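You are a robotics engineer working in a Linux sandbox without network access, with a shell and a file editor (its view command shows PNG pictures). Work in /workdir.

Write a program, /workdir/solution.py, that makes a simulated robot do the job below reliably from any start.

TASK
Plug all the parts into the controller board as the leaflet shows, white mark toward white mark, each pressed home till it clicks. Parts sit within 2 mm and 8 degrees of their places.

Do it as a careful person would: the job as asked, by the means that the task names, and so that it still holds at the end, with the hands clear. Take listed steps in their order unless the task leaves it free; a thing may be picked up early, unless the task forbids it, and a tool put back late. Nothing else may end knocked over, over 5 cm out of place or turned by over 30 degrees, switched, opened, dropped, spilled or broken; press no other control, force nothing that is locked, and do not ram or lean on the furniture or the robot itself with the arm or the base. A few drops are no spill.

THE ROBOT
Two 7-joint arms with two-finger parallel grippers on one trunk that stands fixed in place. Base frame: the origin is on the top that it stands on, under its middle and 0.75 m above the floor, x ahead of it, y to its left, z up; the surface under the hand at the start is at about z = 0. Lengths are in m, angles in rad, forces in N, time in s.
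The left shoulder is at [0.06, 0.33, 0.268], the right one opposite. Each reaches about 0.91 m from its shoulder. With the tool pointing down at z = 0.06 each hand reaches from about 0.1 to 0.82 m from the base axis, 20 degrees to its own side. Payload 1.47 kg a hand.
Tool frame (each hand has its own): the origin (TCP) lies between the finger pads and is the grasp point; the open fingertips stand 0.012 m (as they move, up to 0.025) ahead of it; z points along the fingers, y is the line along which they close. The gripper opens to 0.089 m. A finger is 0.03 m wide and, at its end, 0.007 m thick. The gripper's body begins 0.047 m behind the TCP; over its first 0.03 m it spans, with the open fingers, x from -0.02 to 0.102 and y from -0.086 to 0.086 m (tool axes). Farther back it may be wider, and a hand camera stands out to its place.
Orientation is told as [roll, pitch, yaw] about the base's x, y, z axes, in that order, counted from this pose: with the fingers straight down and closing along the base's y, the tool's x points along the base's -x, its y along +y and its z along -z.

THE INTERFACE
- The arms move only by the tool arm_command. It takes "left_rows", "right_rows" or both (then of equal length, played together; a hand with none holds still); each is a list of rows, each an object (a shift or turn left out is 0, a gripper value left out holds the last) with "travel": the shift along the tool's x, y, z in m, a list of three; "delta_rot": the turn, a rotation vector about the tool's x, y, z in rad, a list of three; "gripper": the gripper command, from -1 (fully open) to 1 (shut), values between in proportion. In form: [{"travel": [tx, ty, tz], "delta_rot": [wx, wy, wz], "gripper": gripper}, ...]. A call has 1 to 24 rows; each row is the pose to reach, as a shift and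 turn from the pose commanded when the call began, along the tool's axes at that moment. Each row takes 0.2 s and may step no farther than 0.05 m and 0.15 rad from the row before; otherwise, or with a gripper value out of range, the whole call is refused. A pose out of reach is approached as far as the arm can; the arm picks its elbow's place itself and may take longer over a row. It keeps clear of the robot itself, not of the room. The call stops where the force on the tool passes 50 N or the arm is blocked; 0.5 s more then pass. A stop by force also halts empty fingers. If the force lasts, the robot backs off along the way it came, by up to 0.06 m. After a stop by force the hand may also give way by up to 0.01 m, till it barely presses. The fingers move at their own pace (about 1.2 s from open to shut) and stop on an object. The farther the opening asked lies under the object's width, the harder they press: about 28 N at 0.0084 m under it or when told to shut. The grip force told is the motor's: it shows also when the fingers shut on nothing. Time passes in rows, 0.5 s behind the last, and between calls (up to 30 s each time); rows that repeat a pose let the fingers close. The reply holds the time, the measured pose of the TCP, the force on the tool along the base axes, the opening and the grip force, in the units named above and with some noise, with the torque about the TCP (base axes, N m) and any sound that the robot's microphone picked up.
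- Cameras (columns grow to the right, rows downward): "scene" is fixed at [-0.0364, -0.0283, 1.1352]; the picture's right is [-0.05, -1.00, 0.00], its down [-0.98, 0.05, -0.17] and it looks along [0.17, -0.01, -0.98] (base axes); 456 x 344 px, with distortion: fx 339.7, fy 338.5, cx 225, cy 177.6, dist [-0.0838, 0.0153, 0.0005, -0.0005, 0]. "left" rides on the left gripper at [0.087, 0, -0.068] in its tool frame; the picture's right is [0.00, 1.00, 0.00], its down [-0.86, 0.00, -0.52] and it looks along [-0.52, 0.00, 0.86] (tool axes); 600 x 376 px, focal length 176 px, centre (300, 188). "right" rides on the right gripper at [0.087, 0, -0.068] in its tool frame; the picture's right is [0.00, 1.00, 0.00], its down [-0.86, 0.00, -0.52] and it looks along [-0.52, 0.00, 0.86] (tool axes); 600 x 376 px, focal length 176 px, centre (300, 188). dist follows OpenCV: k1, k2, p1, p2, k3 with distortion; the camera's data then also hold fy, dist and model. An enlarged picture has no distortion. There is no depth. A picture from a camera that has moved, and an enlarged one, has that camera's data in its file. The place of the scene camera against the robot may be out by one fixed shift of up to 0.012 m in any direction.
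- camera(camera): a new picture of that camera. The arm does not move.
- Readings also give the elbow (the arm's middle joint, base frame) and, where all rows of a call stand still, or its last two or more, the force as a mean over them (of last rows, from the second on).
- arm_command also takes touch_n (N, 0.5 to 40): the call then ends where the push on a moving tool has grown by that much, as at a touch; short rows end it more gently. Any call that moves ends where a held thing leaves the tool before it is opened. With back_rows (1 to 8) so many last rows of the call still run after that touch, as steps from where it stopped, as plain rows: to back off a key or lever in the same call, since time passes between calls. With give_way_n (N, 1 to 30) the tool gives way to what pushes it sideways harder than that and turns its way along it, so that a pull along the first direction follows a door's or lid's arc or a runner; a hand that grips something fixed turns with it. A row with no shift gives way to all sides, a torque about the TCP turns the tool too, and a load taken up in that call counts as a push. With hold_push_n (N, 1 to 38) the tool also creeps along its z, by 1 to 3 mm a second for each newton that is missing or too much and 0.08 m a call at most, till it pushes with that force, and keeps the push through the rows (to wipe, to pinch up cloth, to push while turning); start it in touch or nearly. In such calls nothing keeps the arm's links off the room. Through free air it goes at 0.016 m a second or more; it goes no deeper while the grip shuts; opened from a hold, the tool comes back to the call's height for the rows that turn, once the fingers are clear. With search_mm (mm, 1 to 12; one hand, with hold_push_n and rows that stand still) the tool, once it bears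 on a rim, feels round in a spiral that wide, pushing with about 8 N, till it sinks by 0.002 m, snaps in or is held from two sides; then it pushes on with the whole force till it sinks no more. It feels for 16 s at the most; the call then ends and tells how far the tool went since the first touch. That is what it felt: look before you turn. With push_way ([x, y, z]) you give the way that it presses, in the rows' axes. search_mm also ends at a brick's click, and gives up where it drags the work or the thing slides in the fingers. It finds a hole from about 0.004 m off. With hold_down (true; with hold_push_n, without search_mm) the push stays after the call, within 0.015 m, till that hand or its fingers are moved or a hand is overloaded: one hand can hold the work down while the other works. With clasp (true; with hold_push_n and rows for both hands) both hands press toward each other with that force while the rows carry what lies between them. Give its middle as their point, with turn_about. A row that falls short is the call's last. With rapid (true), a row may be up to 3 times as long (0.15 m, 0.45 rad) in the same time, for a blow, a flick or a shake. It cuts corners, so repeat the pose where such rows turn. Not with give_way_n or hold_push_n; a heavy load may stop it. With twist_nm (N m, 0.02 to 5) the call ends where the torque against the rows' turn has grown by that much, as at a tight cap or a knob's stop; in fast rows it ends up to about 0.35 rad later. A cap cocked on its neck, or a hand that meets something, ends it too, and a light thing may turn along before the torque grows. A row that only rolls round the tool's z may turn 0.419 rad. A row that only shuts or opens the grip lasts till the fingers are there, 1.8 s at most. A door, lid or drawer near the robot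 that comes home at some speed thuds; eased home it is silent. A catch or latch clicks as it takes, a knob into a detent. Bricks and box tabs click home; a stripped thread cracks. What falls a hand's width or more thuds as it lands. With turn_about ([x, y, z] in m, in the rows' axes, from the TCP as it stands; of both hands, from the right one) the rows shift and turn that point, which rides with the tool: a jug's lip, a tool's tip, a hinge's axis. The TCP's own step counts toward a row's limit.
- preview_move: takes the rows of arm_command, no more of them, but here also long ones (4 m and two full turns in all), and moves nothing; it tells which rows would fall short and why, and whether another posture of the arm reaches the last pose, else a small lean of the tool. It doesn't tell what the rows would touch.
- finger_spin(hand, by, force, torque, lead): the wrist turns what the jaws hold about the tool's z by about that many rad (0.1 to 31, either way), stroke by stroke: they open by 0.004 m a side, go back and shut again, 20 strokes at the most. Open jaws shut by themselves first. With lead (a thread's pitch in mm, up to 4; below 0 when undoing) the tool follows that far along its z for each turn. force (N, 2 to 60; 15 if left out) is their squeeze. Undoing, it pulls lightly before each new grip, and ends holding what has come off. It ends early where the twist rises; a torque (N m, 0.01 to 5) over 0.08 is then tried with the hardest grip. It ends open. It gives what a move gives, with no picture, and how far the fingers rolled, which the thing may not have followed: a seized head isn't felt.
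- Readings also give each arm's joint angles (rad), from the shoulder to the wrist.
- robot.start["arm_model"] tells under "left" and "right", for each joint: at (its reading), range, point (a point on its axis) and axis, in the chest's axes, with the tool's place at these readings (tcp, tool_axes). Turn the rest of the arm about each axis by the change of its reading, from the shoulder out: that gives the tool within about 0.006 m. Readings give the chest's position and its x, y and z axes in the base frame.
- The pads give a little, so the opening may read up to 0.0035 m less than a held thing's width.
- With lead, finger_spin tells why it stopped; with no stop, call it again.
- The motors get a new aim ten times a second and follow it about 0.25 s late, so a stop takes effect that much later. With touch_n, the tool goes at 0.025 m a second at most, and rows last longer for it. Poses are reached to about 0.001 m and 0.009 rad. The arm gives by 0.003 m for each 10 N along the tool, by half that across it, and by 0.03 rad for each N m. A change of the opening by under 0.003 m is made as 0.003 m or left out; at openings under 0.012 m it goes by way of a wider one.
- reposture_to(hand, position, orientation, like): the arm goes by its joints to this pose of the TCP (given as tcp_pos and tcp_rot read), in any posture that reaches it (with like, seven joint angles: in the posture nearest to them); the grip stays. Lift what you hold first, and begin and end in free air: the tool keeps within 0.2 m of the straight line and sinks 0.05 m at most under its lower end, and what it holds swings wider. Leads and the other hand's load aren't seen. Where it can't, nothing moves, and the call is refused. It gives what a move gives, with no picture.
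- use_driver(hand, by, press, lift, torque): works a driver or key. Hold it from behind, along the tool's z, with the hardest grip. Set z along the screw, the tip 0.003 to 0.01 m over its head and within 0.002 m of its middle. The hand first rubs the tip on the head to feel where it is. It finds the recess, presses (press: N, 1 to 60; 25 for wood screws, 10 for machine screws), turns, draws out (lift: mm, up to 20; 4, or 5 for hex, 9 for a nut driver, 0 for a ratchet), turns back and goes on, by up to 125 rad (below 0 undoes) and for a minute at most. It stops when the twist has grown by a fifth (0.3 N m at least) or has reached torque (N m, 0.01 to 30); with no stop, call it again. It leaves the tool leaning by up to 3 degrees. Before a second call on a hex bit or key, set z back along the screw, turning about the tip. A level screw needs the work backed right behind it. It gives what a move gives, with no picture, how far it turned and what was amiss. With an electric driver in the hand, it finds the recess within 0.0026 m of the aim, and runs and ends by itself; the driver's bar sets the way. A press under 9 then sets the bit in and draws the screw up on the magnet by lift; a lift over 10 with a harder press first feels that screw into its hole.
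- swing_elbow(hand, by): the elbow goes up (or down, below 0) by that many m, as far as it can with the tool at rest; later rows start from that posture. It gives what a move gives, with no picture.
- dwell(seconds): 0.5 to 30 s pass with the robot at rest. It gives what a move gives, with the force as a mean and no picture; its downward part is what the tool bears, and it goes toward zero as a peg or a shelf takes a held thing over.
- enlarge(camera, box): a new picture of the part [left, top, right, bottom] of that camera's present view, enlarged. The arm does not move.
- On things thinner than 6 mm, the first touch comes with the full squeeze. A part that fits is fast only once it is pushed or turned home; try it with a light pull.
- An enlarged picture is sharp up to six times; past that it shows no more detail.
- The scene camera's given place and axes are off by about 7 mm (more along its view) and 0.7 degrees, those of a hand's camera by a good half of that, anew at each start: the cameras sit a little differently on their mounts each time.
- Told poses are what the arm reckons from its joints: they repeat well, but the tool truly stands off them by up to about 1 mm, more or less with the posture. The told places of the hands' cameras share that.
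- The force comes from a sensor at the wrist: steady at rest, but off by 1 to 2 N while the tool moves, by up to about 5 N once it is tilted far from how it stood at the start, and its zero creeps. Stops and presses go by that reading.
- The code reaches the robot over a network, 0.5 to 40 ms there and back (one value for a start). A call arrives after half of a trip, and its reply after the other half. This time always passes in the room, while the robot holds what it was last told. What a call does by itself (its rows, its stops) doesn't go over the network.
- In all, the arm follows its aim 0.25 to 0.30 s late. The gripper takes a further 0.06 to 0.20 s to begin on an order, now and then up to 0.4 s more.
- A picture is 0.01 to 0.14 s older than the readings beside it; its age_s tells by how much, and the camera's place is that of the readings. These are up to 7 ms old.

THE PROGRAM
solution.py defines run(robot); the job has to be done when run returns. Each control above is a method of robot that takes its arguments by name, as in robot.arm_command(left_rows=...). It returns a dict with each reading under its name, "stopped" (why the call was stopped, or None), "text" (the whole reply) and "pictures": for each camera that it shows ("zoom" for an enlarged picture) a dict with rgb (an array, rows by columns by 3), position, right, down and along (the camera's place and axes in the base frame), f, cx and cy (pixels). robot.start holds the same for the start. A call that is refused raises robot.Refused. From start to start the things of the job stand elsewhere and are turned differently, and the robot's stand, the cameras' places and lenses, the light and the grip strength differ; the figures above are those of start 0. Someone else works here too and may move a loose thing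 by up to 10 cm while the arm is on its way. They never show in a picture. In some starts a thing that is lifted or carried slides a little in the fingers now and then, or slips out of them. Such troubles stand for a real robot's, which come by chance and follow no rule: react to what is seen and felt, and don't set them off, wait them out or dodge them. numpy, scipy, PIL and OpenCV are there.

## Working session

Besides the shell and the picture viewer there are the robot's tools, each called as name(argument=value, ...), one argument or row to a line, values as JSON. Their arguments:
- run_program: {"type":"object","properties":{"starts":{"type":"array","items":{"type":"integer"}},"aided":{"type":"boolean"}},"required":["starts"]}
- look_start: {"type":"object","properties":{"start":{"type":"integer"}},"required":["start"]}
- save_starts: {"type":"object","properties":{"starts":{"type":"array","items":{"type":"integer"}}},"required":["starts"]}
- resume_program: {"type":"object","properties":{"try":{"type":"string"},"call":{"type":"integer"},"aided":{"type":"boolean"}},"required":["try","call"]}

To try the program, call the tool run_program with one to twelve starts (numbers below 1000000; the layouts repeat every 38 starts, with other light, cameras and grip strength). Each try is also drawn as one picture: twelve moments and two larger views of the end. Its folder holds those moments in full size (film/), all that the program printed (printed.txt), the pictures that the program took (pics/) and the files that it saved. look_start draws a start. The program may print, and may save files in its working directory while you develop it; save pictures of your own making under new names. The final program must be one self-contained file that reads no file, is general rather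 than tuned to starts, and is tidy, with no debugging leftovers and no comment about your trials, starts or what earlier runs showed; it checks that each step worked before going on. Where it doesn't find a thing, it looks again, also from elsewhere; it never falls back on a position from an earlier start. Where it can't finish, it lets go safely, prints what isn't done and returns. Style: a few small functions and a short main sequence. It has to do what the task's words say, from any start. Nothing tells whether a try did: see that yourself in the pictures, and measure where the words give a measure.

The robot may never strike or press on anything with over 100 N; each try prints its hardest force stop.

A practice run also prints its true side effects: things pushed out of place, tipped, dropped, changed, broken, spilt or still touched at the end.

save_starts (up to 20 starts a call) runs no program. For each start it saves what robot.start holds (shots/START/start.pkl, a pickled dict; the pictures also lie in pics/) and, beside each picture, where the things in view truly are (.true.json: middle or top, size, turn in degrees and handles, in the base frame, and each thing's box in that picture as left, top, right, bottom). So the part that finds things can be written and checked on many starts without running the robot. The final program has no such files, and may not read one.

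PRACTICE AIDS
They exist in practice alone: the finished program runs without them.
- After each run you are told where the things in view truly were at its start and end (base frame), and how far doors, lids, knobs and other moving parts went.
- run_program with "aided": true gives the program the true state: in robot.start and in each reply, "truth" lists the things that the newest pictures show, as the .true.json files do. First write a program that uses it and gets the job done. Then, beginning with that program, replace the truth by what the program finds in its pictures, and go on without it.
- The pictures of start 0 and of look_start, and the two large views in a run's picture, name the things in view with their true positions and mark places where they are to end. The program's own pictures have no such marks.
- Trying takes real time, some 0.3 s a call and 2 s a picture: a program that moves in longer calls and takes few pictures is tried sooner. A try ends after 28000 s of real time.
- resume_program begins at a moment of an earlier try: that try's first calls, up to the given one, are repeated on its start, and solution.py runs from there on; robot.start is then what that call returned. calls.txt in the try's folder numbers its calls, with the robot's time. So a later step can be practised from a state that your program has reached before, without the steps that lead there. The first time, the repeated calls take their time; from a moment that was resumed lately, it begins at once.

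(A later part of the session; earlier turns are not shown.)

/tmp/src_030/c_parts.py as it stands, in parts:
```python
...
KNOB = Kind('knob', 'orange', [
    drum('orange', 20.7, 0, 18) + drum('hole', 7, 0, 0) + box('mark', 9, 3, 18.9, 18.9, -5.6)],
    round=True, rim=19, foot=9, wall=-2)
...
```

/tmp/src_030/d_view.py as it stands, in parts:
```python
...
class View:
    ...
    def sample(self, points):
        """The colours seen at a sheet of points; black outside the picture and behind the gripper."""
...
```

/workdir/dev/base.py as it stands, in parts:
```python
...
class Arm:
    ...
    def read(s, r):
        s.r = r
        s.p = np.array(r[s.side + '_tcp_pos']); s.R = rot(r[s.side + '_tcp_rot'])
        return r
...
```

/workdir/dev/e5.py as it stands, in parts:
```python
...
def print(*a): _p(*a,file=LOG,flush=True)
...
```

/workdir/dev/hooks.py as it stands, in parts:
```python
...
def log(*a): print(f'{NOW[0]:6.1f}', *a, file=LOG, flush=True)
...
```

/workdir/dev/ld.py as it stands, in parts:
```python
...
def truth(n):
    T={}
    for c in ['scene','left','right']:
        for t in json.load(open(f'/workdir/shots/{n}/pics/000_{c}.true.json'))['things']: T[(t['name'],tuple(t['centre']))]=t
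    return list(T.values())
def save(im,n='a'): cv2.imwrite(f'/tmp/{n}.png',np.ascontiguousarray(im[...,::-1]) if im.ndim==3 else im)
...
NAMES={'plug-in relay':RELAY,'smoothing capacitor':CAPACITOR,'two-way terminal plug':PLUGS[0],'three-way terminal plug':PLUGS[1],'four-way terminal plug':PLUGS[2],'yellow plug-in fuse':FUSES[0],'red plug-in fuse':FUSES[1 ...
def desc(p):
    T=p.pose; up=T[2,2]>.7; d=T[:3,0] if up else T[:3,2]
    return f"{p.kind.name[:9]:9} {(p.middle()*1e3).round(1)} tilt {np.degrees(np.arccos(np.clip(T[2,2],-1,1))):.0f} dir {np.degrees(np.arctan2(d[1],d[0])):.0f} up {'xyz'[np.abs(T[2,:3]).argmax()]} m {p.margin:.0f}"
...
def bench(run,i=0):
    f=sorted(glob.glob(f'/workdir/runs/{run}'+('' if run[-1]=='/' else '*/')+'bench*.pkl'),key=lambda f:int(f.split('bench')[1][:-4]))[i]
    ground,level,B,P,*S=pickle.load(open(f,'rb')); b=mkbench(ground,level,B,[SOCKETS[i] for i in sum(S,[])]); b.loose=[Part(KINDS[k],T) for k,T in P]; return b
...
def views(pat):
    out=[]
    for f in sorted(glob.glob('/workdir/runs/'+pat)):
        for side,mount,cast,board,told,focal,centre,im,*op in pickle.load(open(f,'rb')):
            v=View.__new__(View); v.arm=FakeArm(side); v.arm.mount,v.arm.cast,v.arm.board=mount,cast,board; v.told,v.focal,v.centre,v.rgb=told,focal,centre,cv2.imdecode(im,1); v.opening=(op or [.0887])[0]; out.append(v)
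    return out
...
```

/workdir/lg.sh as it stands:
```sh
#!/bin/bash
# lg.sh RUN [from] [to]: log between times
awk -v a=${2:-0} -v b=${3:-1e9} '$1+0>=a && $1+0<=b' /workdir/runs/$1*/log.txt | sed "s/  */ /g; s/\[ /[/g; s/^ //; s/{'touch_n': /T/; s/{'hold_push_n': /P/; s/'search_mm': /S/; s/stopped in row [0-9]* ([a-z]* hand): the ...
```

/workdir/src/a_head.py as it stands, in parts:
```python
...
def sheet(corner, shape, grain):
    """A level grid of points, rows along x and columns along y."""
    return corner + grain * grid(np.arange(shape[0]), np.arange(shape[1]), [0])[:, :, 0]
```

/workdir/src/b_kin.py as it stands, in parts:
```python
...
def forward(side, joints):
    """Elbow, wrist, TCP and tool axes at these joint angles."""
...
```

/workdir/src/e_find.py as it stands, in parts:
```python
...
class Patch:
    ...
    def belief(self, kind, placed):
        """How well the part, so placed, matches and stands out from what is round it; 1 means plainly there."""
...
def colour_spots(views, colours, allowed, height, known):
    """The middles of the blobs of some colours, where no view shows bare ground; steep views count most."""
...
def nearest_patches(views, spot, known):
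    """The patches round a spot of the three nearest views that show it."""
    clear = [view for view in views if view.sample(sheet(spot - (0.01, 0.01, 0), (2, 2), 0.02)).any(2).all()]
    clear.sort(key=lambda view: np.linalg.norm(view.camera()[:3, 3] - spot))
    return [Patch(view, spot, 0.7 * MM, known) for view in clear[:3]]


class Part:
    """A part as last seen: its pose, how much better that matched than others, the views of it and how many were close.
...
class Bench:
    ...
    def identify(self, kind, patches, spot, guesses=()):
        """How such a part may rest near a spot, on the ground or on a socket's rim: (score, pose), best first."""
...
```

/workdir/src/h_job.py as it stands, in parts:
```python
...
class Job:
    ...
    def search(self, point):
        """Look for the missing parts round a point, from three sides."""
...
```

```bash
cd /workdir && F="SEEK|FOUND|FILLED|!! (adv|sur|sea)|INSPECT|PLAN|TAKE|INSERT|PRESS|TWIST"; grep -E "$F" runs/030_start68/log.txt | awk '$1>2997' | cut -c1-165 | head -30;  W=150 ./lg.sh 030_start68 3000 3110 | grep -v -E "REFUSED|PLAN|INSPECT" | tail -22; echo; grep -E "SEEK|FOUND|!! (adv|sur|sea)" runs/030_start68/log.txt | awk '$1<2997' | cut -c1-150
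```

```text
2998.0 FILLED motor driver True
2998.0 PLAN 0.4s buzzer right c 7.4 w 24.7 ([ 376.1 -563.8   34.1] tilt -0 yaw -119) -> SEAT ([ 308.4 -292.6   50.1] tilt -0 yaw -30)
3020.3 INSPECT v69 0.7s True buzzer [ 378.1 -557.    14.5] tilt 0 dir 98 up z m 359 q [1.3] TRUE plug-in buzz err [-0.9 -0.  -0.5] yaw 166.0 tilt 0
3020.3 PLAN 8.9s buzzer right c 5.9 w 24.5 ([ 377.9 -535.9   39. ] tilt 37 yaw -90) -> spot ([ 331.1 -479.8   39. ] tilt 37 yaw -180)
3053.8 INSPECT v70 0.9s True buzzer [ 378.3 -557.6   14.5] tilt 0 dir 4 up z m 93 q [1.6 1.2] TRUE plug-in buzz err [-0.7 -0.6 -0.5] yaw 166.0 tilt 0
3053.8 PLAN 6.9s buzzer right c 3.7 w 24.5 ([ 379.5 -539.    41.8] tilt 30 yaw -94) -> spot ([ 378.5 -491.2   41.8] tilt 30 yaw 176)
3053.8 TAKE buzzer
3094.0 !! advance Trouble the buzzer was not gripped
3094.0 PLAN 7.9s buzzer right c 3.7 w 24.5 ([ 379.5 -539.    41.8] tilt 30 yaw -94) -> spot ([ 378.5 -491.2   41.8] tilt 30 yaw 176)
3109.3 INSPECT v71 0.5s True buzzer [ 378.5 -562.8   14.5] tilt 0 dir 3 up z m 65 q [1.5] TRUE plug-in buzz err [-0.5 -0.8 -0.5] yaw 164.0 tilt 0
3117.0 INSPECT v72 1.4s True buzzer [ 379.1 -563.5   14.5] tilt 0 dir -7 up z m 102 q [0.8 1.3] TRUE plug-in buzz err [ 0.1 -1.5 -0.5] yaw 164.0 tilt 0
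3117.0 PLAN 7.0s buzzer right c 5.4 w 24.7 ([ 386.8 -573.4   43.9] tilt 30 yaw 128) -> spot ([ 371.6 -494.7   43.9] tilt 30 yaw 158)
3142.5 INSPECT v73 1.7s True buzzer [ 379.3 -563.4   14.5] tilt 0 dir 100 up z m 91 q [1.6 0.8 1.3] TRUE plug-in buzz err [ 0.3 -1.4 -0.5] yaw 164.0 tilt 0
3142.5 PLAN 7.6s buzzer right c 4.5 w 24.5 ([ 386.1 -574.    46.1] tilt 30 yaw 123) -> spot ([ 371.2 -495.7   46.1] tilt 30 yaw 153)
3142.5 TAKE buzzer
3170.3 !! advance Trouble the buzzer was not gripped
3170.3 PLAN 8.5s buzzer right c 4.3 w 24.5 ([ 386.8 -586.8   39.7] tilt 30 yaw 108) -> spot ([ 378.2 -506.5   39.7] tilt 30 yaw 138)
3203.8 INSPECT v74 0.5s True buzzer [ 378.3 -563.6   14.5] tilt 0 dir 3 up z m 55 q [1.6] TRUE plug-in buzz err [ 0.3 -1.6 -0.5] yaw 152.0 tilt 0
3211.7 INSPECT v75 1.7s True buzzer [ 376.6 -562.5   14.5] tilt 0 dir 92 up z m 70 q [1.6 1.2] TRUE plug-in buzz err [-1.4 -0.5 -0.5] yaw 152.0 tilt 0
3211.7 PLAN 10.0s buzzer right c 6.0 w 24.7 ([ 372.5 -580.6   41.8] tilt 30 yaw 77) -> spot ([ 373.6 -502.6   41.8] tilt 30 yaw 137)
3242.8 INSPECT v76 1.9s True buzzer [ 378.1 -563.9   14.5] tilt 0 dir 3 up z m 74 q [0.9 1.2 1.5] TRUE plug-in buzz err [ 0.1 -1.9 -0.5] yaw 152.0 tilt 0
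3242.8 PLAN 7.3s buzzer right c 4.6 w 22.8 ([ 377.  -579.    48.1] tilt 37 yaw 86) -> spot ([ 372.5 -498.5   48.1] tilt 37 yaw 146)
3242.8 TAKE buzzer
3272.6 !! advance Trouble the buzzer was not gripped
3272.6 PLAN 9.3s buzzer right c 4.1 w 24.5 ([ 382.  -584.6   41.6] tilt 37 yaw 101) -> spot ([ 379.9 -497.    41.6] tilt 37 yaw 161)
3291.7 INSPECT v77 0.8s True buzzer [ 376.4 -560.6   14.5] tilt 0 dir 2 up z m 55 q [1.5] TRUE plug-in buzz err [ 0.4 -0.6 -0.5] yaw 143.0 tilt 0
3298.6 INSPECT v78 1.6s True buzzer [ 374.7 -559.6   14.5] tilt 0 dir 10 up z m 67 q [1.6 1.2] TRUE plug-in buzz err [-1.3  0.4 -0.5] yaw 143.0 tilt 0
3305.8 INSPECT v79 1.9s True buzzer [ 375.7 -559.4   14.5] tilt 0 dir 7 up z m 80 q [0.8 1.3 1.4] TRUE plug-in buzz err [-0.3  0.6 -0.5] yaw 143.0 tilt 0
3005.0 #782 rep l [521.6 311.7 258.2] F [-0.1 0.2 -0.4] w 27.3 [0.3 0. -0.2 1.9 -0.1 1.3 0.4] 
3008.6 #783 rep l [258.9 640.4 386.7] F [0.1 0.4 -0.4] w 27.3 [-0.8 -0.2 -0.1 1.8 -0.1 1.8 2.8] 
3010.4 #784 l [259. 640.4 386.2] F [0.1 0.4 -0.4] w 88.5 
3019.1 #785 rep r [376.3 -563.7 113.9] F [-0.4 0. 1.1] w 88.9 [-0.5 -0.1 -0.1 2.5 -0. 0.7 -1.7] 
3052.4 #788 rep r [378.2 -535.6 118.9] F [-0.4 0.1 1.6] w 88.9 [-0.3 -0.2 -0.1 2.7 -1.1 0.7 -1. ] 
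3053.8 TAKE buzzer
3085.8 #792 r [380.2 -539.2 121.4] F [-0.1 0. 1.3] w 34.3 
3089.8 #793 r [379.1 -538.6 42.1] F [-0.2 0. 1.3] w 34.3 T7} 
3091.4 #794 r [380.1 -537.7 45.2] F [-0.8 0.4 2.5] w 0.0 stopped in row 1 (right hand): the held thing left the tool stopped in row 1 (right hand): th
3092.7 #795 r [380.2 -537.6 45.2] F [-0.2 0.1 1.5] w 10.1 
3094.0 #796 r [380. -537.3 125.1] F [-0.2 -0.1 1.4] w 10.1 
3094.0 !! take Trouble the buzzer was not gripped
3094.0 !! advance Trouble the buzzer was not gripped
3106.0 #797 rep r [379.7 -538.9 122.2] F [0. -0.1 1.4] w 10.1 [-0.3 -0.2 -0.1 2.6 -0.9 0.7 -1.2] 
3108.1 #798 r [379.8 -538.7 121.4] F [-0.2 -0.2 1.2] w 88.5 

  66.5 SEEK survey 84s 16 board [ 330.6 -181.7   17. ] missing ['knob']
 107.5 SEEK search 14s 16 board [ 330.2 -180.9   17. ] missing ['knob']
 163.1 SEEK search 12s 16 board [ 330.5 -181.2   17. ] missing ['knob']
 206.9 SEEK search 8s 16 board [ 330.5 -181.2   17. ] missing ['knob']
 242.0 SEEK search 3s 16 board [ 330.5 -181.2   17. ] missing ['knob']
 278.4 SEEK search 3s 17 board [ 330.5 -181.2   17. ] missing []
 278.4 FOUND knob [ 377.5 -561.2   14.4] tilt 0 dir -124 up z m 0 TRUE plug-in buzz err [-1.5 -4.2 -0.6] yaw 166.0 tilt 0
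```

```bash
cd /workdir && grep -E "^ *[0-9.]+ +knob" runs/02[23]_start30/log.txt runs/030_start68/log.txt | head -8; python - <<'EOF'
exec(open('/workdir/dev/ld.py').read())
for t in truth(30):
    if 'knob' in t['name'] or t['name'] not in NAMES: print(t['name'],t['centre'],t.get('tilt'))
V=views('030_start68/survey66.pkl')
P=sheet(np.array([-0.05,-0.8,0.012]),(700,1250),0.001)
ims=[cv2.resize(v.sample(P)[::-1,::-1],None,fx=.7,fy=.7,interpolation=cv2.INTER_AREA) for v in V]
save(np.vstack([np.hstack(ims[:2]),np.hstack(ims[2:])]))
EOF
```

```text
runs/022_start30/log.txt:  64.5      knob [397.7 140.2  14. ] tilt 0 dir 11 up z m 116 
runs/022_start30/log.txt:  64.5      knob [ 132.1 -452.3    9. ] tilt 0 dir -69 up z m 89 
runs/022_start30/log.txt:2560.7      knob [ 132.  -452.1    9. ] tilt 0 dir -70 up z m 109 
runs/022_start30/log.txt:2560.7      knob [308.8  98.1  14. ] tilt 0 dir 8 up z m 118 
runs/023_start30/log.txt:  63.5      knob [397.6 140.1  14. ] tilt 0 dir 13 up z m 122 
runs/023_start30/log.txt:  63.5      knob [ 132.3 -452.5    9. ] tilt 0 dir -72 up z m 80 
runs/023_start30/log.txt: 320.0      knob [ 132.1 -452.     9. ] tilt 0 dir -69 up z m 98 
runs/023_start30/log.txt: 320.0      knob [396.3 139.6  14. ] tilt 0 dir 8 up z m 94 
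orange pointer knob [0.132, -0.453, 0.009] 0
```

View /tmp/a.png

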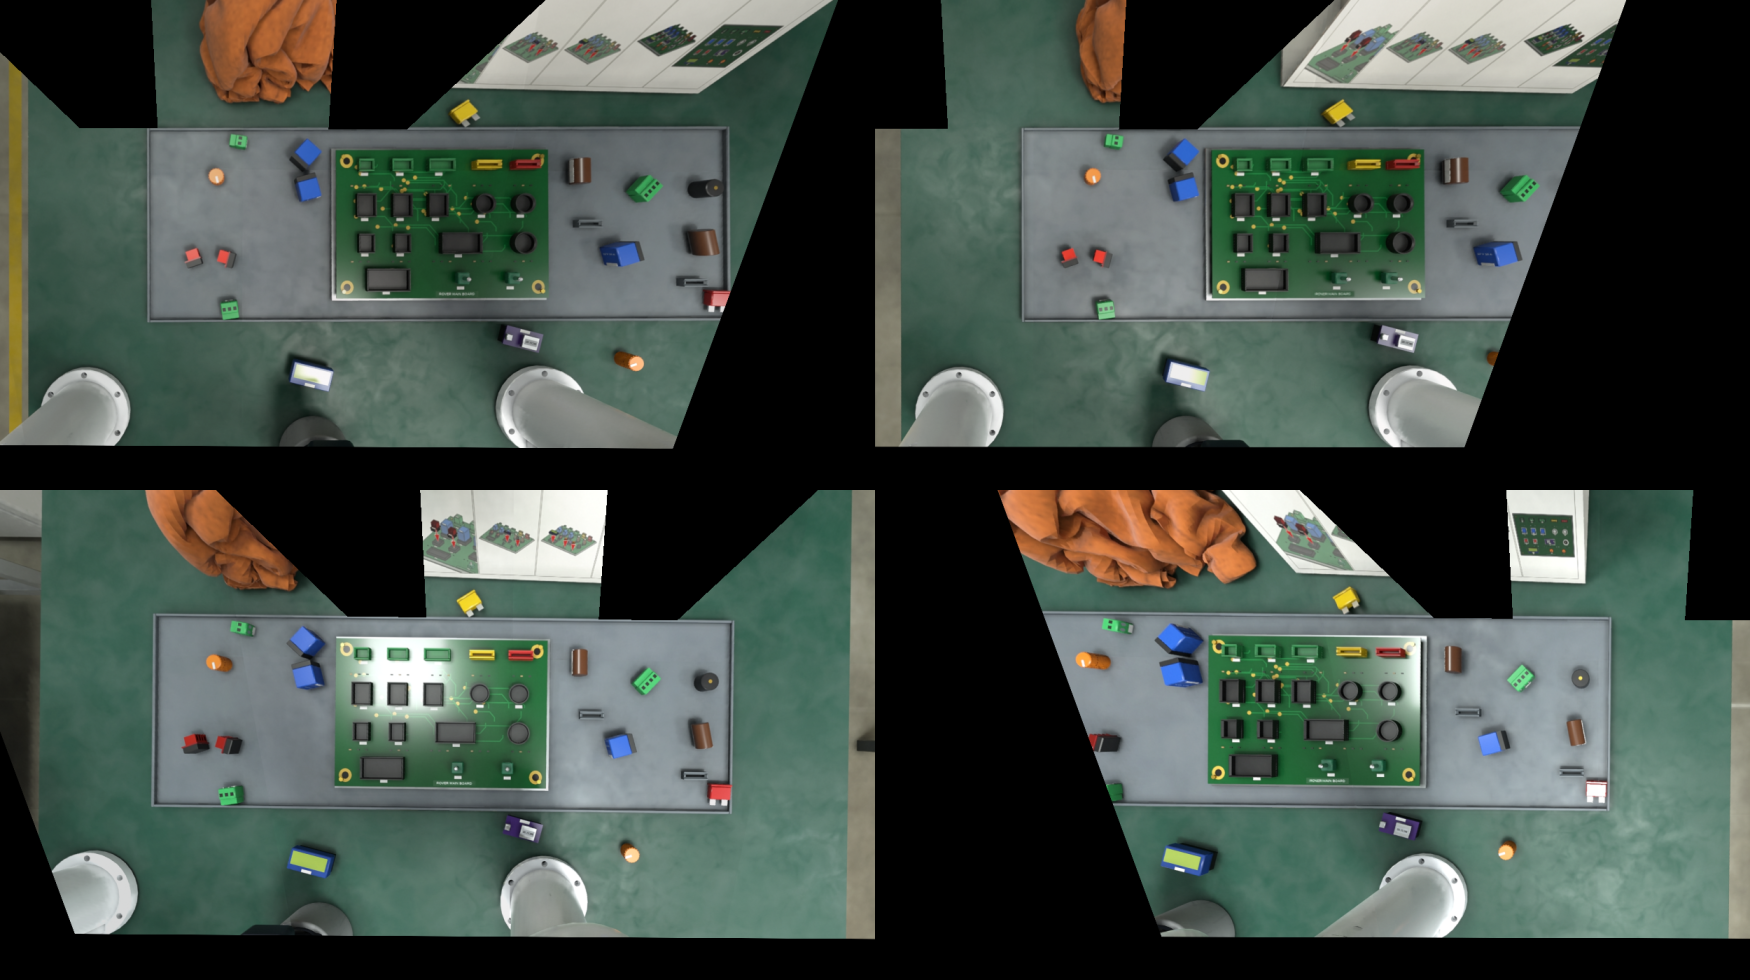

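```bash
cd /workdir && F="SEEK|FOUND|FILLED|!! (adv|sur|sea)|INSPECT|PLAN|TAKE|INSERT|PRESS|TWIST"; echo 77; grep -E "SEEK|FOUND|FILLED|!! (adv|sur|sea)|TAKE|INSERT" runs/030_start77/log.txt | awk '$1>1993' | cut -c1-150 | head -40; echo 90;  grep -E "SEEK|FOUND|FILLED|!! (adv|sur|sea)|TAKE|INSERT" runs/030_start90/log.txt | awk '$1>526 && $1<812' | cut -c1-150; grep -c pop runs/030_start*/log.txt; grep -h "force on the tool\|stopped by force\|force limit" runs/030_start*/log.txt | cut -c1-220 | head
```

```text
77
1994.2 FILLED capacitor True
2166.2 TAKE capacitor
2272.3 TAKE capacitor
2417.4 TAKE capacitor
2465.3 !! advance Trouble a part has slipped out of the fingers
2495.2 SEEK search 3s 8 board [331.1  19.6  17. ] missing []
2495.2 FOUND capacitor [ 329.6 -280.3   15.9] tilt 90 dir 118 up x m 0 TRUE smoothing ca err [ 0.6  0.7 -0.1] yaw 28.0 tilt 90
2584.2 TAKE capacitor
2632.3 !! advance Trouble a part has slipped out of the fingers
2660.8 SEEK search 3s 8 board [331.1  19.6  17. ] missing []
2660.8 FOUND capacitor [ 375.2 -295.2   15.9] tilt 90 dir -27 up x m 0 TRUE smoothing ca err [ 0.2 -0.2 -0.1] yaw 63.0 tilt 90
2746.1 TAKE capacitor
2834.3 TAKE capacitor
2885.1 INSERT True silent [-1.  -0.9  2.1]
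2904.7 FILLED capacitor True
2941.8 TAKE motor driver
2977.5 !! advance Trouble the motor driver was not gripped
3076.8 TAKE motor driver
3109.5 !! advance Trouble the motor driver was not gripped
3176.3 TAKE motor driver
3238.5 !! advance Barred ([197.  396.4  35.7] tilt -63 yaw 135)
3299.9 TAKE motor driver
90
 527.1 FILLED 3-way plug True
 569.1 TAKE 4-way plug
 667.7 TAKE 4-way plug
 743.0 TAKE 4-way plug
 808.0 INSERT True click [-1.2 -0.4  4.3]
 811.5 FILLED 4-way plug True
runs/030_start104/log.txt:1
runs/030_start113/log.txt:0
runs/030_start57/log.txt:0
runs/030_start68/log.txt:0
runs/030_start77/log.txt:0
runs/030_start81/log.txt:0
runs/030_start87/log.txt:0
runs/030_start90/log.txt:0
runs/030_start93/log.txt:0
runs/030_start96/log.txt:0
runs/030_start99/log.txt:0
 133.9   #117 arm l [388.8 117.1  38. ] F [-1.  -0.2  0.8] w 16.0 {'touch_n': 5}  stopped in row 3 (left hand): the force on the tool changed by as much as was asked; the commanded pose now lies on the row's line, as far
 183.5   #141 arm l [407.8 -70.8  57.2] F [0.  0.1 1.1] w 16.3 {'touch_n': 4}  stopped in row 5 (left hand): the force on the tool changed by as much as was asked; the commanded pose now lies on the row's line, as far al
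 366.4   #181 arm l [ 413.  -120.5   59.8] F [-0.6 -0.1  1. ] w 15.0 {'touch_n': 4}  stopped in row 3 (left hand): the force on the tool changed by as much as was asked; the commanded pose now lies on the row's line, as 
 584.1   #217 arm r [142.7 143.1  29.6] F [-1.5  2.6 -0.4] w 31.3 {'touch_n': 5}  stopped in row 3 (right hand): the force on the tool changed by as much as was asked; the commanded pose now lies on the row's line, as fa
 647.4   #239 arm r [ 417.2 -175.2   55.9] F [1.2 0.  0.5] w 31.6 {'touch_n': 4}  stopped in row 4 (right hand): the force on the tool changed by as much as was asked; the commanded pose now lies on the row's line, as fa
 663.8   #245 arm r [ 417.5 -175.2   53.3] F [0.9 0.6 1.6] w 31.6 {'touch_n': 4}  stopped in row 4 (right hand): the force on the tool changed by as much as was asked; the commanded pose now lies on the row's line, as fa
 665.6   #246 arm r [ 417.3 -175.1   53.3] F [1.7 0.4 2.9] w 31.6 {'touch_n': 4}  stopped in row 5 (right hand): the force on the tool changed by as much as was asked; the commanded pose now lies on the row's line, as fa
 683.4   #252 arm r [ 410.9 -175.8   69.6] F [ 0.5 -0.1  1.1] w 0.0 {'touch_n': 4}  stopped in row 9 (right hand): the force on the tool changed by as much as was asked; the commanded pose now lies on the row's line, as 
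 778.9   #268 arm r [262.3  45.   32.4] F [ 1.  -0.2  1.6] w 28.9 {'touch_n': 5}  stopped in row 3 (right hand): the force on the tool changed by as much as was asked; the commanded pose now lies on the row's line, as fa
 850.1   #292 arm l [ 388.8 -238.8   68.1] F [1.8 1.3 1.9] w 29.9 {'touch_n': 4}  stopped in row 5 (left hand): the force on the tool changed by as much as was asked; the commanded pose now lies on the row's line, as far
```

```bash
cd /workdir && grep -m3 knob runs/030_start68/log.txt; grep -m3 knob runs/029_start68/log.txt; cat > /tmp/k.py <<'EOF'
exec(open('/workdir/dev/ld.py').read())
V=views('030_start68/survey66.pkl'); b=bench('030_start68/'); L=b.loose; b.loose=[]
known=b.known()
for c,spot in colour_spots(V,{'orange'},b.level&~(b.fixed>b.ground),.012,known):
    P=nearest_patches(V,spot,known)
    if len(P)>1:
        p=Part(KNOB,b.identify(KNOB,P,spot)[0][1]); print(spot,desc(p),np.array([q.belief(KNOB,p.pose) for q in P]))
for p in L: print(desc(p))
EOF
timeout 100 python /tmp/k.py
```

```text
  66.5 SEEK survey 84s 16 board [ 330.6 -181.7   17. ] missing ['knob']
  66.5      knob [ 132.7 -452.5    9.4] tilt 0 dir -80 up z m 0 
 107.5 SEEK search 14s 16 board [ 330.2 -180.9   17. ] missing ['knob']
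  64.9 SEEK survey 57s 16 board [ 330.7 -182.    17. ] missing ['knob']
  64.9      knob [ 132.4 -452.1    9.4] tilt 0 dir -76 up z m 0 
[ 0.3  -0.55  0.01] knob      [ 306.1 -550.7   15.3] tilt 90 dir -168 up x m 0 [0.32 0.72 0.18]
[ 0.41 -0.38  0.01] knob      [ 410.2 -378.6   15.3] tilt 90 dir -90 up x m 0 [0.96 0.2  0.38]
[ 0.13 -0.45  0.01] knob      [ 132.7 -452.5    9.4] tilt 0 dir -80 up z m 0 [1.62 0.85 1.76]
[0.4  0.14 0.01] knob      [396.7 139.5  14.4] tilt 0 dir 9 up z m 0 [ 1.72  1.77 -0.24]
[ 0.48 -0.22  0.01] knob      [ 489.6 -219.3    7. ] tilt 92 dir 26 up x m 0 [-0.58 -0.81 -0.33]
[ 0.38 -0.56  0.01] knob      [ 377.3 -559.3   15.3] tilt 90 dir 2 up x m 0 [0.1  0.03 0.17]
display   [114.2   5.6   8.9] tilt 0 dir -14 up z m 0
processor [ 164.5 -297.9    7.2] tilt 0 dir 165 up z m 0
relay     [381.2  11.3  16. ] tilt 90 dir -166 up y m 0
relay     [425.8  14.6  16. ] tilt 90 dir -45 up y m 0
relay     [ 287.8 -434.4   16. ] tilt 90 dir 108 up y m 0
4-way plu [ 379.8 -474.1   12.5] tilt 90 dir -134 up x m 0
yellow fu [ 489.7 -221.5    4.3] tilt 87 dir 33 up x m 0
capacitor [ 404.8 -378.    15.9] tilt 90 dir -0 up x m 0
capacitor [ 303.6 -550.6   15.9] tilt 90 dir 8 up x m 0
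red fuse  [ 214.2 -580.2    7.7] tilt 89 dir -3 up x m 0
3-way plu [207.6 120.9  11.4] tilt 91 dir 8 up x m 0
knob      [ 132.7 -452.5    9.4] tilt 0 dir -80 up z m 0
buzzer    [ 379.  -558.5   14.5] tilt 0 dir 1 up z m 0
2-way plu [446.6 108.9  12.5] tilt 90 dir -99 up x m 0
motor dri [283.6 124.2  13.4] tilt 94 dir 74 up y m 0
motor dri [280.8 173.4  13.4] tilt 94 dir 19 up y m 0
```

```bash
cd /workdir && echo 90;  W=130 ./lg.sh 030_start90 790 812 | grep -v -E "REFUSED|PLAN|INSPECT"; echo 77; W=170 ./lg.sh 030_start77 2904 3110 | grep -v -E "REFUSED| rep " ; for n in 68 93 96 99; do echo $n; grep -B3 -m2 -E "stops so far: [0-9]" runs/030_start$n/log.txt | head -4 | cut -c1-210; done;  grep -B4 -m1 -E "stops so far: 2" runs/030_start93/log.txt | cut -c1-210
```

```text
90
792.5 #269 r [405.7 24.3 57.7] F [-0.3 -0.9 13.1] w 31.3 P14} 
795.3 #270 r [405.5 23.8 57.8] F [0.1 -0.2 11. ] w 31.3 P11} 
798.2 #271 r [405.3 23.8 58. ] F [1. 1. 3.9] w 31.3 P3} 
800.2 #272 r [406.1 24. 58.1] F [0.1 -0.2 0.5] w 31.3 T4} TOUCH 
802.1 #273 r [405.2 23.9 58.2] F [0.9 -0.2 -0.4] w 31.3 T4} TOUCH 
805.1 #274 r [405.4 24.8 56.8] F [1. 0.4 25.3] w 31.3 P27} heard: snap
808.0 #275 r [405.4 24.8 56.8] F [-0.4 -0.8 12.8] w 31.3 P11} 
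808.0 INSERT True click [-1.2 -0.4 4.3]
810.0 #276 r [405.4 24.8 56.7] F [0.4 -0.1 -0.2] w 41.2 
811.5 #277 r [403.9 22.3 129.1] F [0.1 -0.6 -0.6] w 41.2 
811.5 FILLED 4-way plug True
77
2904.7 #768 r [351.8 -95.1 143.7] F [1.7 0.2 -0.7] w 0.0 
2904.7 FILLED capacitor True
2904.7 PLAN 23.0s motor driver right c 17.3 w 22.6 ([172.2 337.9 32.1] tilt 30 yaw 161) -> spot ([270.5 289.8 37.3] tilt 30 yaw 161)
2940.6 #770 r [172.7 338.4 112.3] F [1.9 0.2 -0.5] w 88.8 
2941.8 INSPECT v70 1.1s True motor driver [172.6 339.6 8.4] tilt 94 dir -107 up y m 828 q [2.1] TRUE motor driver err [1.6 -0.4 0.4] yaw -109.0 tilt 94
2941.8 PLAN 23.2s motor driver right c 15.3 w 22.6 ([172.6 337.7 32.1] tilt 30 yaw 163) -> spot ([270.5 289.8 37.3] tilt 30 yaw 163)
2941.8 TAKE motor driver
2973.6 #774 r [172.9 337.1 112.3] F [2.1 0. -0.2] w 32.0 
2974.7 #775 r [173. 337.4 107.1] F [2.1 0.1 -0.4] w 32.0 T7} right hand out of reach, approached as far as the arm can: row 1 (row 1: the arm would meet the robot's body;
2976.1 #776 r [173. 337.4 106.1] F [2.1 0. -0.2] w 42.0 
2977.5 #777 r [171.7 337.3 186.5] F [2.1 -0.2 -0.9] w 42.0 
2977.5 !! take Trouble the motor driver was not gripped
2977.5 !! advance Trouble the motor driver was not gripped
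2977.5 PLAN 19.9s motor driver right c 16.9 w 22.6 ([172.6 337.7 32.1] tilt 30 yaw 163) -> spot ([270.5 289.8 37.3] tilt 30 yaw 163)
3010.2 #779 r [173.3 337.9 112.5] F [2. 0.2 -0.2] w 88.4 
3011.5 INSPECT v71 1.3s True motor driver [172.6 339.9 8.4] tilt 94 dir -109 up y m 820 q [2.1] TRUE motor driver err [1.6 -0.1 0.4] yaw -109.0 tilt 94
3019.0 #782 r [172.8 337.9 191.8] F [2.1 0.1 -0.2] w 88.4 T7} right hand out of reach, approached as far as the arm can: row 4 (row 4: the arm would meet the other arm; s
3048.9 #783 r [380.2 -299.3 353.4] F [1.8 0.3 -0.3] w 88.4 T7} 
3048.9 PLAN 14.2s motor driver right c 17.7 w 22.6 ([172.5 337.9 32.1] tilt 30 yaw 161) -> spot ([270.5 289.8 37.3] tilt 30 yaw 161)
3076.8 INSPECT v72 2.5s True motor driver [172.6 339.7 8.2] tilt 96 dir -110 up y m 809 q [2.1 2. ] TRUE motor driver err [1.6 -0.3 0.2] yaw -109.0 tilt 94
3076.8 PLAN 13.6s motor driver right c 15.4 w 22.6 ([172.3 337.3 32.5] tilt 30 yaw 160) -> spot ([270.5 289.8 37.9] tilt 30 yaw 160)
3076.8 TAKE motor driver
3104.8 #789 r [171.6 336.6 112.3] F [2.4 0.5 -0.1] w 32.4 
3105.8 #790 r [172.1 337.3 108.2] F [2.6 0.6 -0.1] w 32.4 T7} right hand out of reach, approached as far as the arm can: row 1 (row 1: the arm would meet the robot's body
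3107.2 #791 r [172. 337.2 107.9] F [2.4 0.4 0.1] w 42.4 
3109.5 #792 r [170.9 336.7 181.5] F [2.4 0.4 0.1] w 42.4 right hand out of reach, approached as far as the arm can: row 3 (row 3: the arm would meet the other arm; short 
3109.5 !! take Trouble the motor driver was not gripped
3109.5 !! advance Trouble the motor driver was not gripped
3109.5 PLAN 11.3s motor driver right c 19.1 w 22.6 ([179.2 334.9 30.6] tilt -52 yaw -20) -> spot ([275. 284. 36.1] tilt -52 yaw -50)
68
3142.5 TAKE buzzer
3161.8   #808 arm r [ 385.7 -573.2  126.4] F [0.2 0.  0.5] w 34.3    
3165.8   #809 arm r [ 385.5 -574.    45.4] F [0.  0.  0.7] w 34.3 {'touch_n': 7}   
3167.5   #810 arm r [ 387.2 -575.9   48.8] F [ 1.1 -1.6  5.2] w 0.0   stopped in row 1 (right hand): the force on the tool passed its limit at 50 N (the readings are from after the stop); the commanded pose is 
93
 590.6   #288 arm r [339.1 -88.5  51.5] F [ 0.7 -0.2  0.5] w 28.8 {'touch_n': 4}  stopped in row 5 (right hand): the force on the tool changed by as much as was asked; the commanded pose now lies on the row's l
 593.2   #289 arm r [338.6 -88.5  48.6] F [-2.5 -2.4 12.6] w 28.8 {'hold_push_n': 7}   
 595.8   #290 arm r [338.7 -88.4  47.9] F [ 0.5 -1.  14.9] w 28.8 {'hold_push_n': 14}   
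 598.4   #291 arm r [337.8 -88.7  46.7] F [ 0.9 -0.7  1.1] w 28.8 {'hold_push_n': 27}  stopped in row 10 (right hand): the force on the tool passed its limit at 70 N (the readings are from after the stop); the 
96
 969.5   #322 arm r [389.8 -92.1  54.3] F [ 1.2 -1.9 -0.7] w 28.8 {'touch_n': 4}  stopped in row 3 (right hand): the force on the tool changed by as much as was asked; the commanded pose now lies on the row's l
 972.2   #323 arm r [389.8 -92.5  52.2] F [0.9 0.3 5.4] w 28.8 {'hold_push_n': 7}   
 975.0   #324 arm r [389.2 -92.4  49.6] F [-0.7 -0.2 12.1] w 28.8 {'hold_push_n': 14}   
 976.1   #325 arm r [388.9 -92.4  47.4] F [ 0.3 -0.5 -0.2] w 28.8 {'hold_push_n': 27}  stopped in row 3 (right hand): the force on the tool passed its limit at 50 N (the readings are from after the stop); the c
99
 744.8   #271 arm l [390.3  61.4  55.4] F [-0.3 -0.8  0.1] w 29.2 {'touch_n': 4}  stopped in row 3 (left hand): the force on the tool changed by as much as was asked; the commanded pose now lies on the row's li
 747.8   #272 arm l [389.8  61.9  52. ] F [-1.3  0.3  6.1] w 29.2 {'hold_push_n': 7}   
 750.8   #273 arm l [389.2  61.9  49.7] F [ 0.5 -1.1 11.2] w 29.2 {'hold_push_n': 14}   
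 752.2   #274 arm l [388.8  62.2  47.6] F [ 0.  -0.1 -0.4] w 29.2 {'hold_push_n': 27}  stopped in row 3 (left hand): the force on the tool passed its limit at 50 N (the readings are from after the stop); the co
 767.8   #442 arm r [338.6 -89.8  55.1] F [0.5 0.2 0.1] w 28.8 {'touch_n': 5}   stops so far: 1, the hardest at 70 N
 769.1   #443 arm r [338.5 -89.1  53.3] F [ 1.5  1.3 -0.2] w 28.8 {'touch_n': 4}  stopped in row 4 (right hand): the force on the tool changed by as much as was asked; the commanded pose now lies on the row's l
 771.6   #444 arm r [338.2 -89.   50.4] F [1.4 1.1 4. ] w 28.8 {'hold_push_n': 7}   stops so far: 1, the hardest at 70 N
 774.2   #445 arm r [337.5 -88.9  48. ] F [2.7 2.  8.4] w 28.8 {'hold_push_n': 14}   stops so far: 1, the hardest at 70 N
 776.0   #446 arm r [337.7 -88.8  46.5] F [ 0.7 -0.6  2.3] w 28.8 {'hold_push_n': 27}  stopped in row 7 (right hand): the force on the tool passed its limit at 52 N (the readings are from after the stop); the c
```

```bash
cd /workdir && python - <<'EOF'
exec(open('/workdir/dev/ld.py').read())
np.set_printoptions(precision=1)
for f in sorted(glob.glob('runs/0[23]*/log.txt')):
    last=None
    for l in open(f):
        m=re.search(r'rep (\w) \[(.*?)\] F \[.*?\] w (\S+) +\[(.*?)\]',l)
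        if m: last=m
        if 'would meet' in l and 'REFUSED' not in l and last and int(f[5:8])>=24:
            side={'l':'left','r':'right'}[last[1]]; q=np.array(last[4].split(),float); e,w,t,R=forward(side,q)
            print(f[5:17],l[:7],'prev' if 'preview' in l else re.search(r'\[.*?\]',l)[0],last[1],q,'E',(e*1e3).round(),'W',(w*1e3).round(),'T',last[2],re.search(r'would meet (the \S+ \S+)',l)[1][4:], re.search(r'row [\d, ]+',l)[0])
EOF
W=170 ./lg.sh 030_start77 3110 3240 | grep -v -E "REFUSED|INSPECT" | head -12
```

```text
024_start39/ 1354.1  [173.  339.7 108.4] r [0.8 0.9 0.6 1.3 0.2 1.  1.4] E [ 217. -125.  416.] W [293. 204. 320.] T 173.  335.3 111.4 robot's body; row 1 
024_start39/ 1382.5  [172.5 338.1 106.7] r [ 0.7  1.   0.8  1.3 -0.2  1.   1.6] E [ 239. -130.  396.] W [293. 205. 304.] T 173.  338.3 112.  robot's body; row 1 
024_start39/ 1416.4  [172.1 337.1 105.7] l [ 0.5 -0.5 -0.3  2.9 -0.2  1.4  0.1] E [-17. 390. 549.] W [253. 295. 346.] T 173.  337.7 111.6 robot's body; row 1 
024_start39/ 1468.3  [173.5 319.8 121.8] r [ 0.7  1.   0.8  1.3  0.3  1.1 -1.9] E [ 239. -130.  396.] W [293. 205. 304.] T 173.4 319.6 119.5 other arm; row 1 
025_start48/ 1612.7  [159.9 168.9  45. ] r [ 1.3  0.3  0.1  2.  -0.1  0.8 -2.4] E [  91. -197.  532.] W [140. 106. 363.] T 160.4 167.9 110.  other arm; row 1 
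026_start15/ 1434.3  [357.8 326.   95.2] r [ 1.4  0.7 -0.3  1.6 -1.7  0.3  2.2] E [ 114. -109.  460.] W [264. 165. 299.] T 359.  325.8 113.  other arm; row 3 
027_start33/ 2579.9  [194.  224.6  97.4] r [ 1.1  0.7  0.1  1.5  0.2  1.3 -2. ] E [ 159. -124.  458.] W [275. 178. 321.] T 194.8 224.5  94.4 other arm; row 1 
027_start57/ 1141.5  [ 335.4 -191.4  109.2] l [ 1.5  0.4 -0.3  1.9 -0.8  0.8 -1.3] E [ 87. 171. 518.] W [ 210. -113.  354.] T  338.2 -191.8  139.4 other arm; row 3 
029_start33/ 1966.0  [ 108.8 -166.5  115.1] l [ 1.2  0.2  0.2  2.1 -0.1  0.8  2.3] E [ 90. 225. 545.] W [137. -79. 376.] T  110.5 -165.   115.3 other arm; row 1 
029_start33/ 1972.1  [ 105.8 -169.9   73.9] l [ 1.2  0.2  0.2  2.1 -0.1  0.8  2.3] E [ 90. 225. 545.] W [137. -79. 376.] T  110.5 -165.   115.3 other arm; row 2 
029_start33/ 2144.7  [200.9 252.7 112.6] r [ 1.   0.4  0.3  2.  -0.1  0.5 -0.2] E [ 134. -187.  518.] W [196.  99. 324.] T 201.8 256.9 106.5 other arm; row 3 
030_start57/  269.2  [133.2 222.7 112.1] r [ 0.5  0.8  0.7  1.7  0.6  1.1 -2.1] E [ 253. -186.  443.] W [329. 112. 274.] T 133.4 222.6 112.1 other arm; row 1 
030_start57/ 2926.2  prev r [0.6 0.6 0.8 2.  0.  0.2 2.2] E [ 200. -188.  489.] W [191. 104. 294.] T 189.5 305.3 119.3 robot's body; row 1, 2, 3 
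030_start77/  911.1  [ 172.6 -312.7  143.6] l [1.  0.9 0.4 1.1 0.1 1.3 1.2] E [183. 101. 412.] W [ 273. -234.  357.] T  173.4 -312.4  111.3 other arm; row 2 
030_start77/  912.2  [ 172.6 -311.5  143.6] l [1.  0.9 0.4 1.1 0.1 1.3 1.2] E [183. 101. 412.] W [ 273. -234.  357.] T  173.4 -312.4  111.3 other arm; row 1 
030_start77/ 2974.7  [173.  337.4 107.1] r [0.9 0.9 0.6 1.3 0.1 0.9 1.5] E [ 196. -111.  416.] W [239. 224. 320.] T 172.7 338.5 112.  robot's body; row 1 
030_start77/ 3019.0  [172.8 337.9 191.8] r [0.9 0.9 0.6 1.3 0.1 1.  1.5] E [ 196. -111.  416.] W [239. 224. 320.] T 173.1 337.9 112.8 other arm; row 4 
030_start77/ 3105.8  [172.1 337.3 108.2] r [0.9 0.9 0.6 1.3 0.1 0.9 1.5] E [ 196. -111.  416.] W [239. 224. 320.] T 173.  338.1 111.9 robot's body; row 1 
030_start77/ 3109.5  [170.9 336.7 181.5] r [0.9 0.9 0.6 1.3 0.1 0.9 1.5] E [ 196. -111.  416.] W [239. 224. 320.] T 173.  338.1 111.9 other arm; row 3 
030_start77/ 3154.8  [178.9 334.6 215.6] r [ 0.7  1.   0.7  1.3  0.4  1.  -1.9] E [ 243. -131.  393.] W [320. 194. 283.] T 179.9 335.  110.7 other arm; row 4 
030_start77/ 3155.7  [179.  334.6 215.3] r [ 0.7  1.   0.7  1.3  0.4  1.  -1.9] E [ 243. -131.  393.] W [320. 194. 283.] T 179.9 335.  110.7 other arm; row 1 
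030_start87/ 1478.4  [ 123.2 -230.6  109.1] l [0.7 0.4 0.7 2.2 0.1 0.4 2.3] E [154. 207. 522.] W [152. -64. 298.] T  122.5 -230.6  117.6 other arm; row 3 
030_start90/ 1032.5  [ 208.4 -335.4  149. ] l [ 0.6  1.2  1.2  1.2 -1.   1.2 -0.6] E [263. 132. 356.] W [ 293. -217.  329.] T  208.6 -335.2  117.  other arm; row 2 
030_start90/ 1037.1  [ 231.6 -251.3  175.1] l [ 0.6  1.2  1.2  1.2 -1.   1.2 -0.6] E [263. 132. 356.] W [ 293. -217.  329.] T  208.6 -335.2  117.  other arm; row 4 
030_start93/ 1245.0  prev l [ 0.8  1.1  0.8  1.1 -0.2  0.8 -0.9] E [226. 105. 368.] W [ 286. -235.  302.] T  199.5 -419.   117.9 robot's body; row 3 
030_start93/ 2672.3  prev l [ 1.2  0.3  0.2  1.9 -0.3  1.2 -0.6] E [ 99. 200. 533.] W [ 149. -120.  396.] T  206.5 -122.1  143.8 other arm; row 1, 2, 3 
030_start99/  916.4  [ 202.7 -308.6  135.6] l [ 0.5  0.8  0.8  1.9 -1.3  0.1  0.6] E [249. 184. 446.] W [ 254. -104.  245.] T  202.2 -308.7  110.7 other arm; row 2 
030_start99/ 2307.4  [ 174.3 -345.2  184.3] l [0.9 1.  0.6 1.1 0.  1.1 1.6] E [205. 100. 390.] W [ 277. -237.  324.] T  174.2 -346.4  110.6 other arm; row 3 
030_start99/ 2372.2  prev l [0.9 1.  0.6 1.2 0.1 1.1 1.6] E [205. 100. 390.] W [ 259. -233.  294.] T  175.2 -345.4  112.1 robot's body; row 1, 2, 3 
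030_start99/ 2537.3  [ 175.1 -345.2  101.6] r [ 0.1 -0.5  0.   2.9 -0.1  1.4 -0.1] E [ -34. -339.  550.] W [ 253. -311.  350.] T  175.3 -345.3  110.7 robot's body; row 1 
030_start99/ 2700.4  [ 169.5 -351.   104.7] l [1.  1.1 0.6 0.8 0.  1.4 1.4] E [187.  78. 362.] W [ 276. -262.  355.] T  169.7 -348.4  111.5 robot's body; row 1 
030_start99/ 2792.6  [ 182.5 -338.5  167.2] l [0.8 0.8 0.6 1.4 0.1 0.8 1.8] E [206. 137. 441.] W [ 272. -194.  343.] T  183.9 -338.4  111.2 other arm; row 3 
030_start99/ 2836.9  prev l [0.8 0.8 0.6 1.5 0.3 0.8 1.6] E [206. 137. 441.] W [ 255. -186.  313.] T  183.8 -336.8  111.7 robot's body; row 1, 2, 3 
030_start99/ 2877.8  [ 174.5 -345.6  204.1] l [0.8 1.  0.6 1.2 0.3 1.1 1.4] E [227. 116. 390.] W [ 314. -210.  294.] T  174.2 -346.3  122.  other arm; row 3 
030_start99/ 2878.9  [ 175.8 -342.5  204.2] l [0.8 1.  0.6 1.2 0.3 1.1 1.4] E [227. 116. 390.] W [ 314. -210.  294.] T  174.2 -346.3  122.  other arm; row 1 
030_start99/ 2978.4  [ 164.3 -353.7   98. ] r [-0.3 -0.3  0.1  2.8  0.   1.5  0. ] E [  27. -314.  563.] W [ 286. -375.  335.] T  161.8 -355.4  113.4 robot's body; row 1 
030_start99/ 3120.8  prev l [0.8 1.  0.7 1.2 0.2 1.1 1.4] E [223. 114. 393.] W [ 287. -221.  311.] T  175.1 -345.8  121.8 robot's body; row 2, 3 
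030_start99/ 3172.4  [ 182.1 -338.5  204.7] l [ 0.7  0.9  0.6  1.5  0.8  0.9 -2. ] E [237. 142. 416.] W [ 308. -165.  262.] T  181.8 -338.9  113.8 other arm; row 4 
030_start99/ 3173.9  [ 186.9 -322.1  208.1] l [ 0.7  0.9  0.6  1.5  0.8  0.9 -2. ] E [237. 142. 416.] W [ 308. -165.  262.] T  181.8 -338.9  113.8 other arm; row 1 
030_start99/ 3246.2  [ 171.7 -349.3  101.4] r [-0.1 -0.5  0.1  2.9 -0.1  1.4 -0.1] E [ -34. -315.  550.] W [ 254. -328.  350.] T  172.6 -349.8  110.7 robot's body; row 1 
3139.8 #793 rep r [213. -17.4 375.1] F [2.2 1. -0.1] w 42.4 [1.1 -0.2 0. 1.8 0. 1.8 -1.9] 
3142.2 #794 rep r [178.4 335.2 170.1] F [2.2 0.1 0. ] w 42.4 [0.7 0.9 0.8 1.3 0.4 1.1 -1.8] 
3143.3 #795 rep r [179.9 335. 110.7] F [1.8 0.5 0. ] w 42.4 [0.7 1. 0.7 1.3 0.4 1. -1.9] 
3145.0 #796 r [179.8 334.9 110.7] F [2.6 0.3 0.1] w 88.8 
3154.8 #799 r [178.9 334.6 215.6] F [2.5 0.3 0.3] w 88.8 T7} right hand out of reach, approached as far as the arm can: row 4 (row 4: the arm would meet the other arm; sh
3155.7 #800 r [179. 334.6 215.3] F [2.5 0.4 0.3] w 88.8 T7} right hand out of reach, approached as far as the arm can: row 1 (row 1: the arm would meet the other arm; sho
3155.7 PLAN 8.8s motor driver right c 19.1 w 22.6 ([178. 335.7 30.2] tilt -52 yaw -19) -> spot ([275.1 284.1 35.4] tilt -52 yaw -49)
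3175.1 #801 rep r [177.7 336.1 110.3] F [2.5 0.4 -0.9] w 88.8 [0.7 1. 0.7 1.3 0.4 1. -1.9] 
3176.3 PLAN 7.8s motor driver right c 17.8 w 22.6 ([178.4 336. 30.2] tilt -52 yaw -18) -> spot ([275.2 284.2 35.4] tilt -52 yaw -48)
3176.3 TAKE motor driver
3189.1 #805 r [178.7 335.2 110.2] F [2.3 0.5 0.2] w 32.0 
3194.3 #806 r [178.1 336.8 29.4] F [2.2 0.6 0.1] w 32.0 T7} 
```

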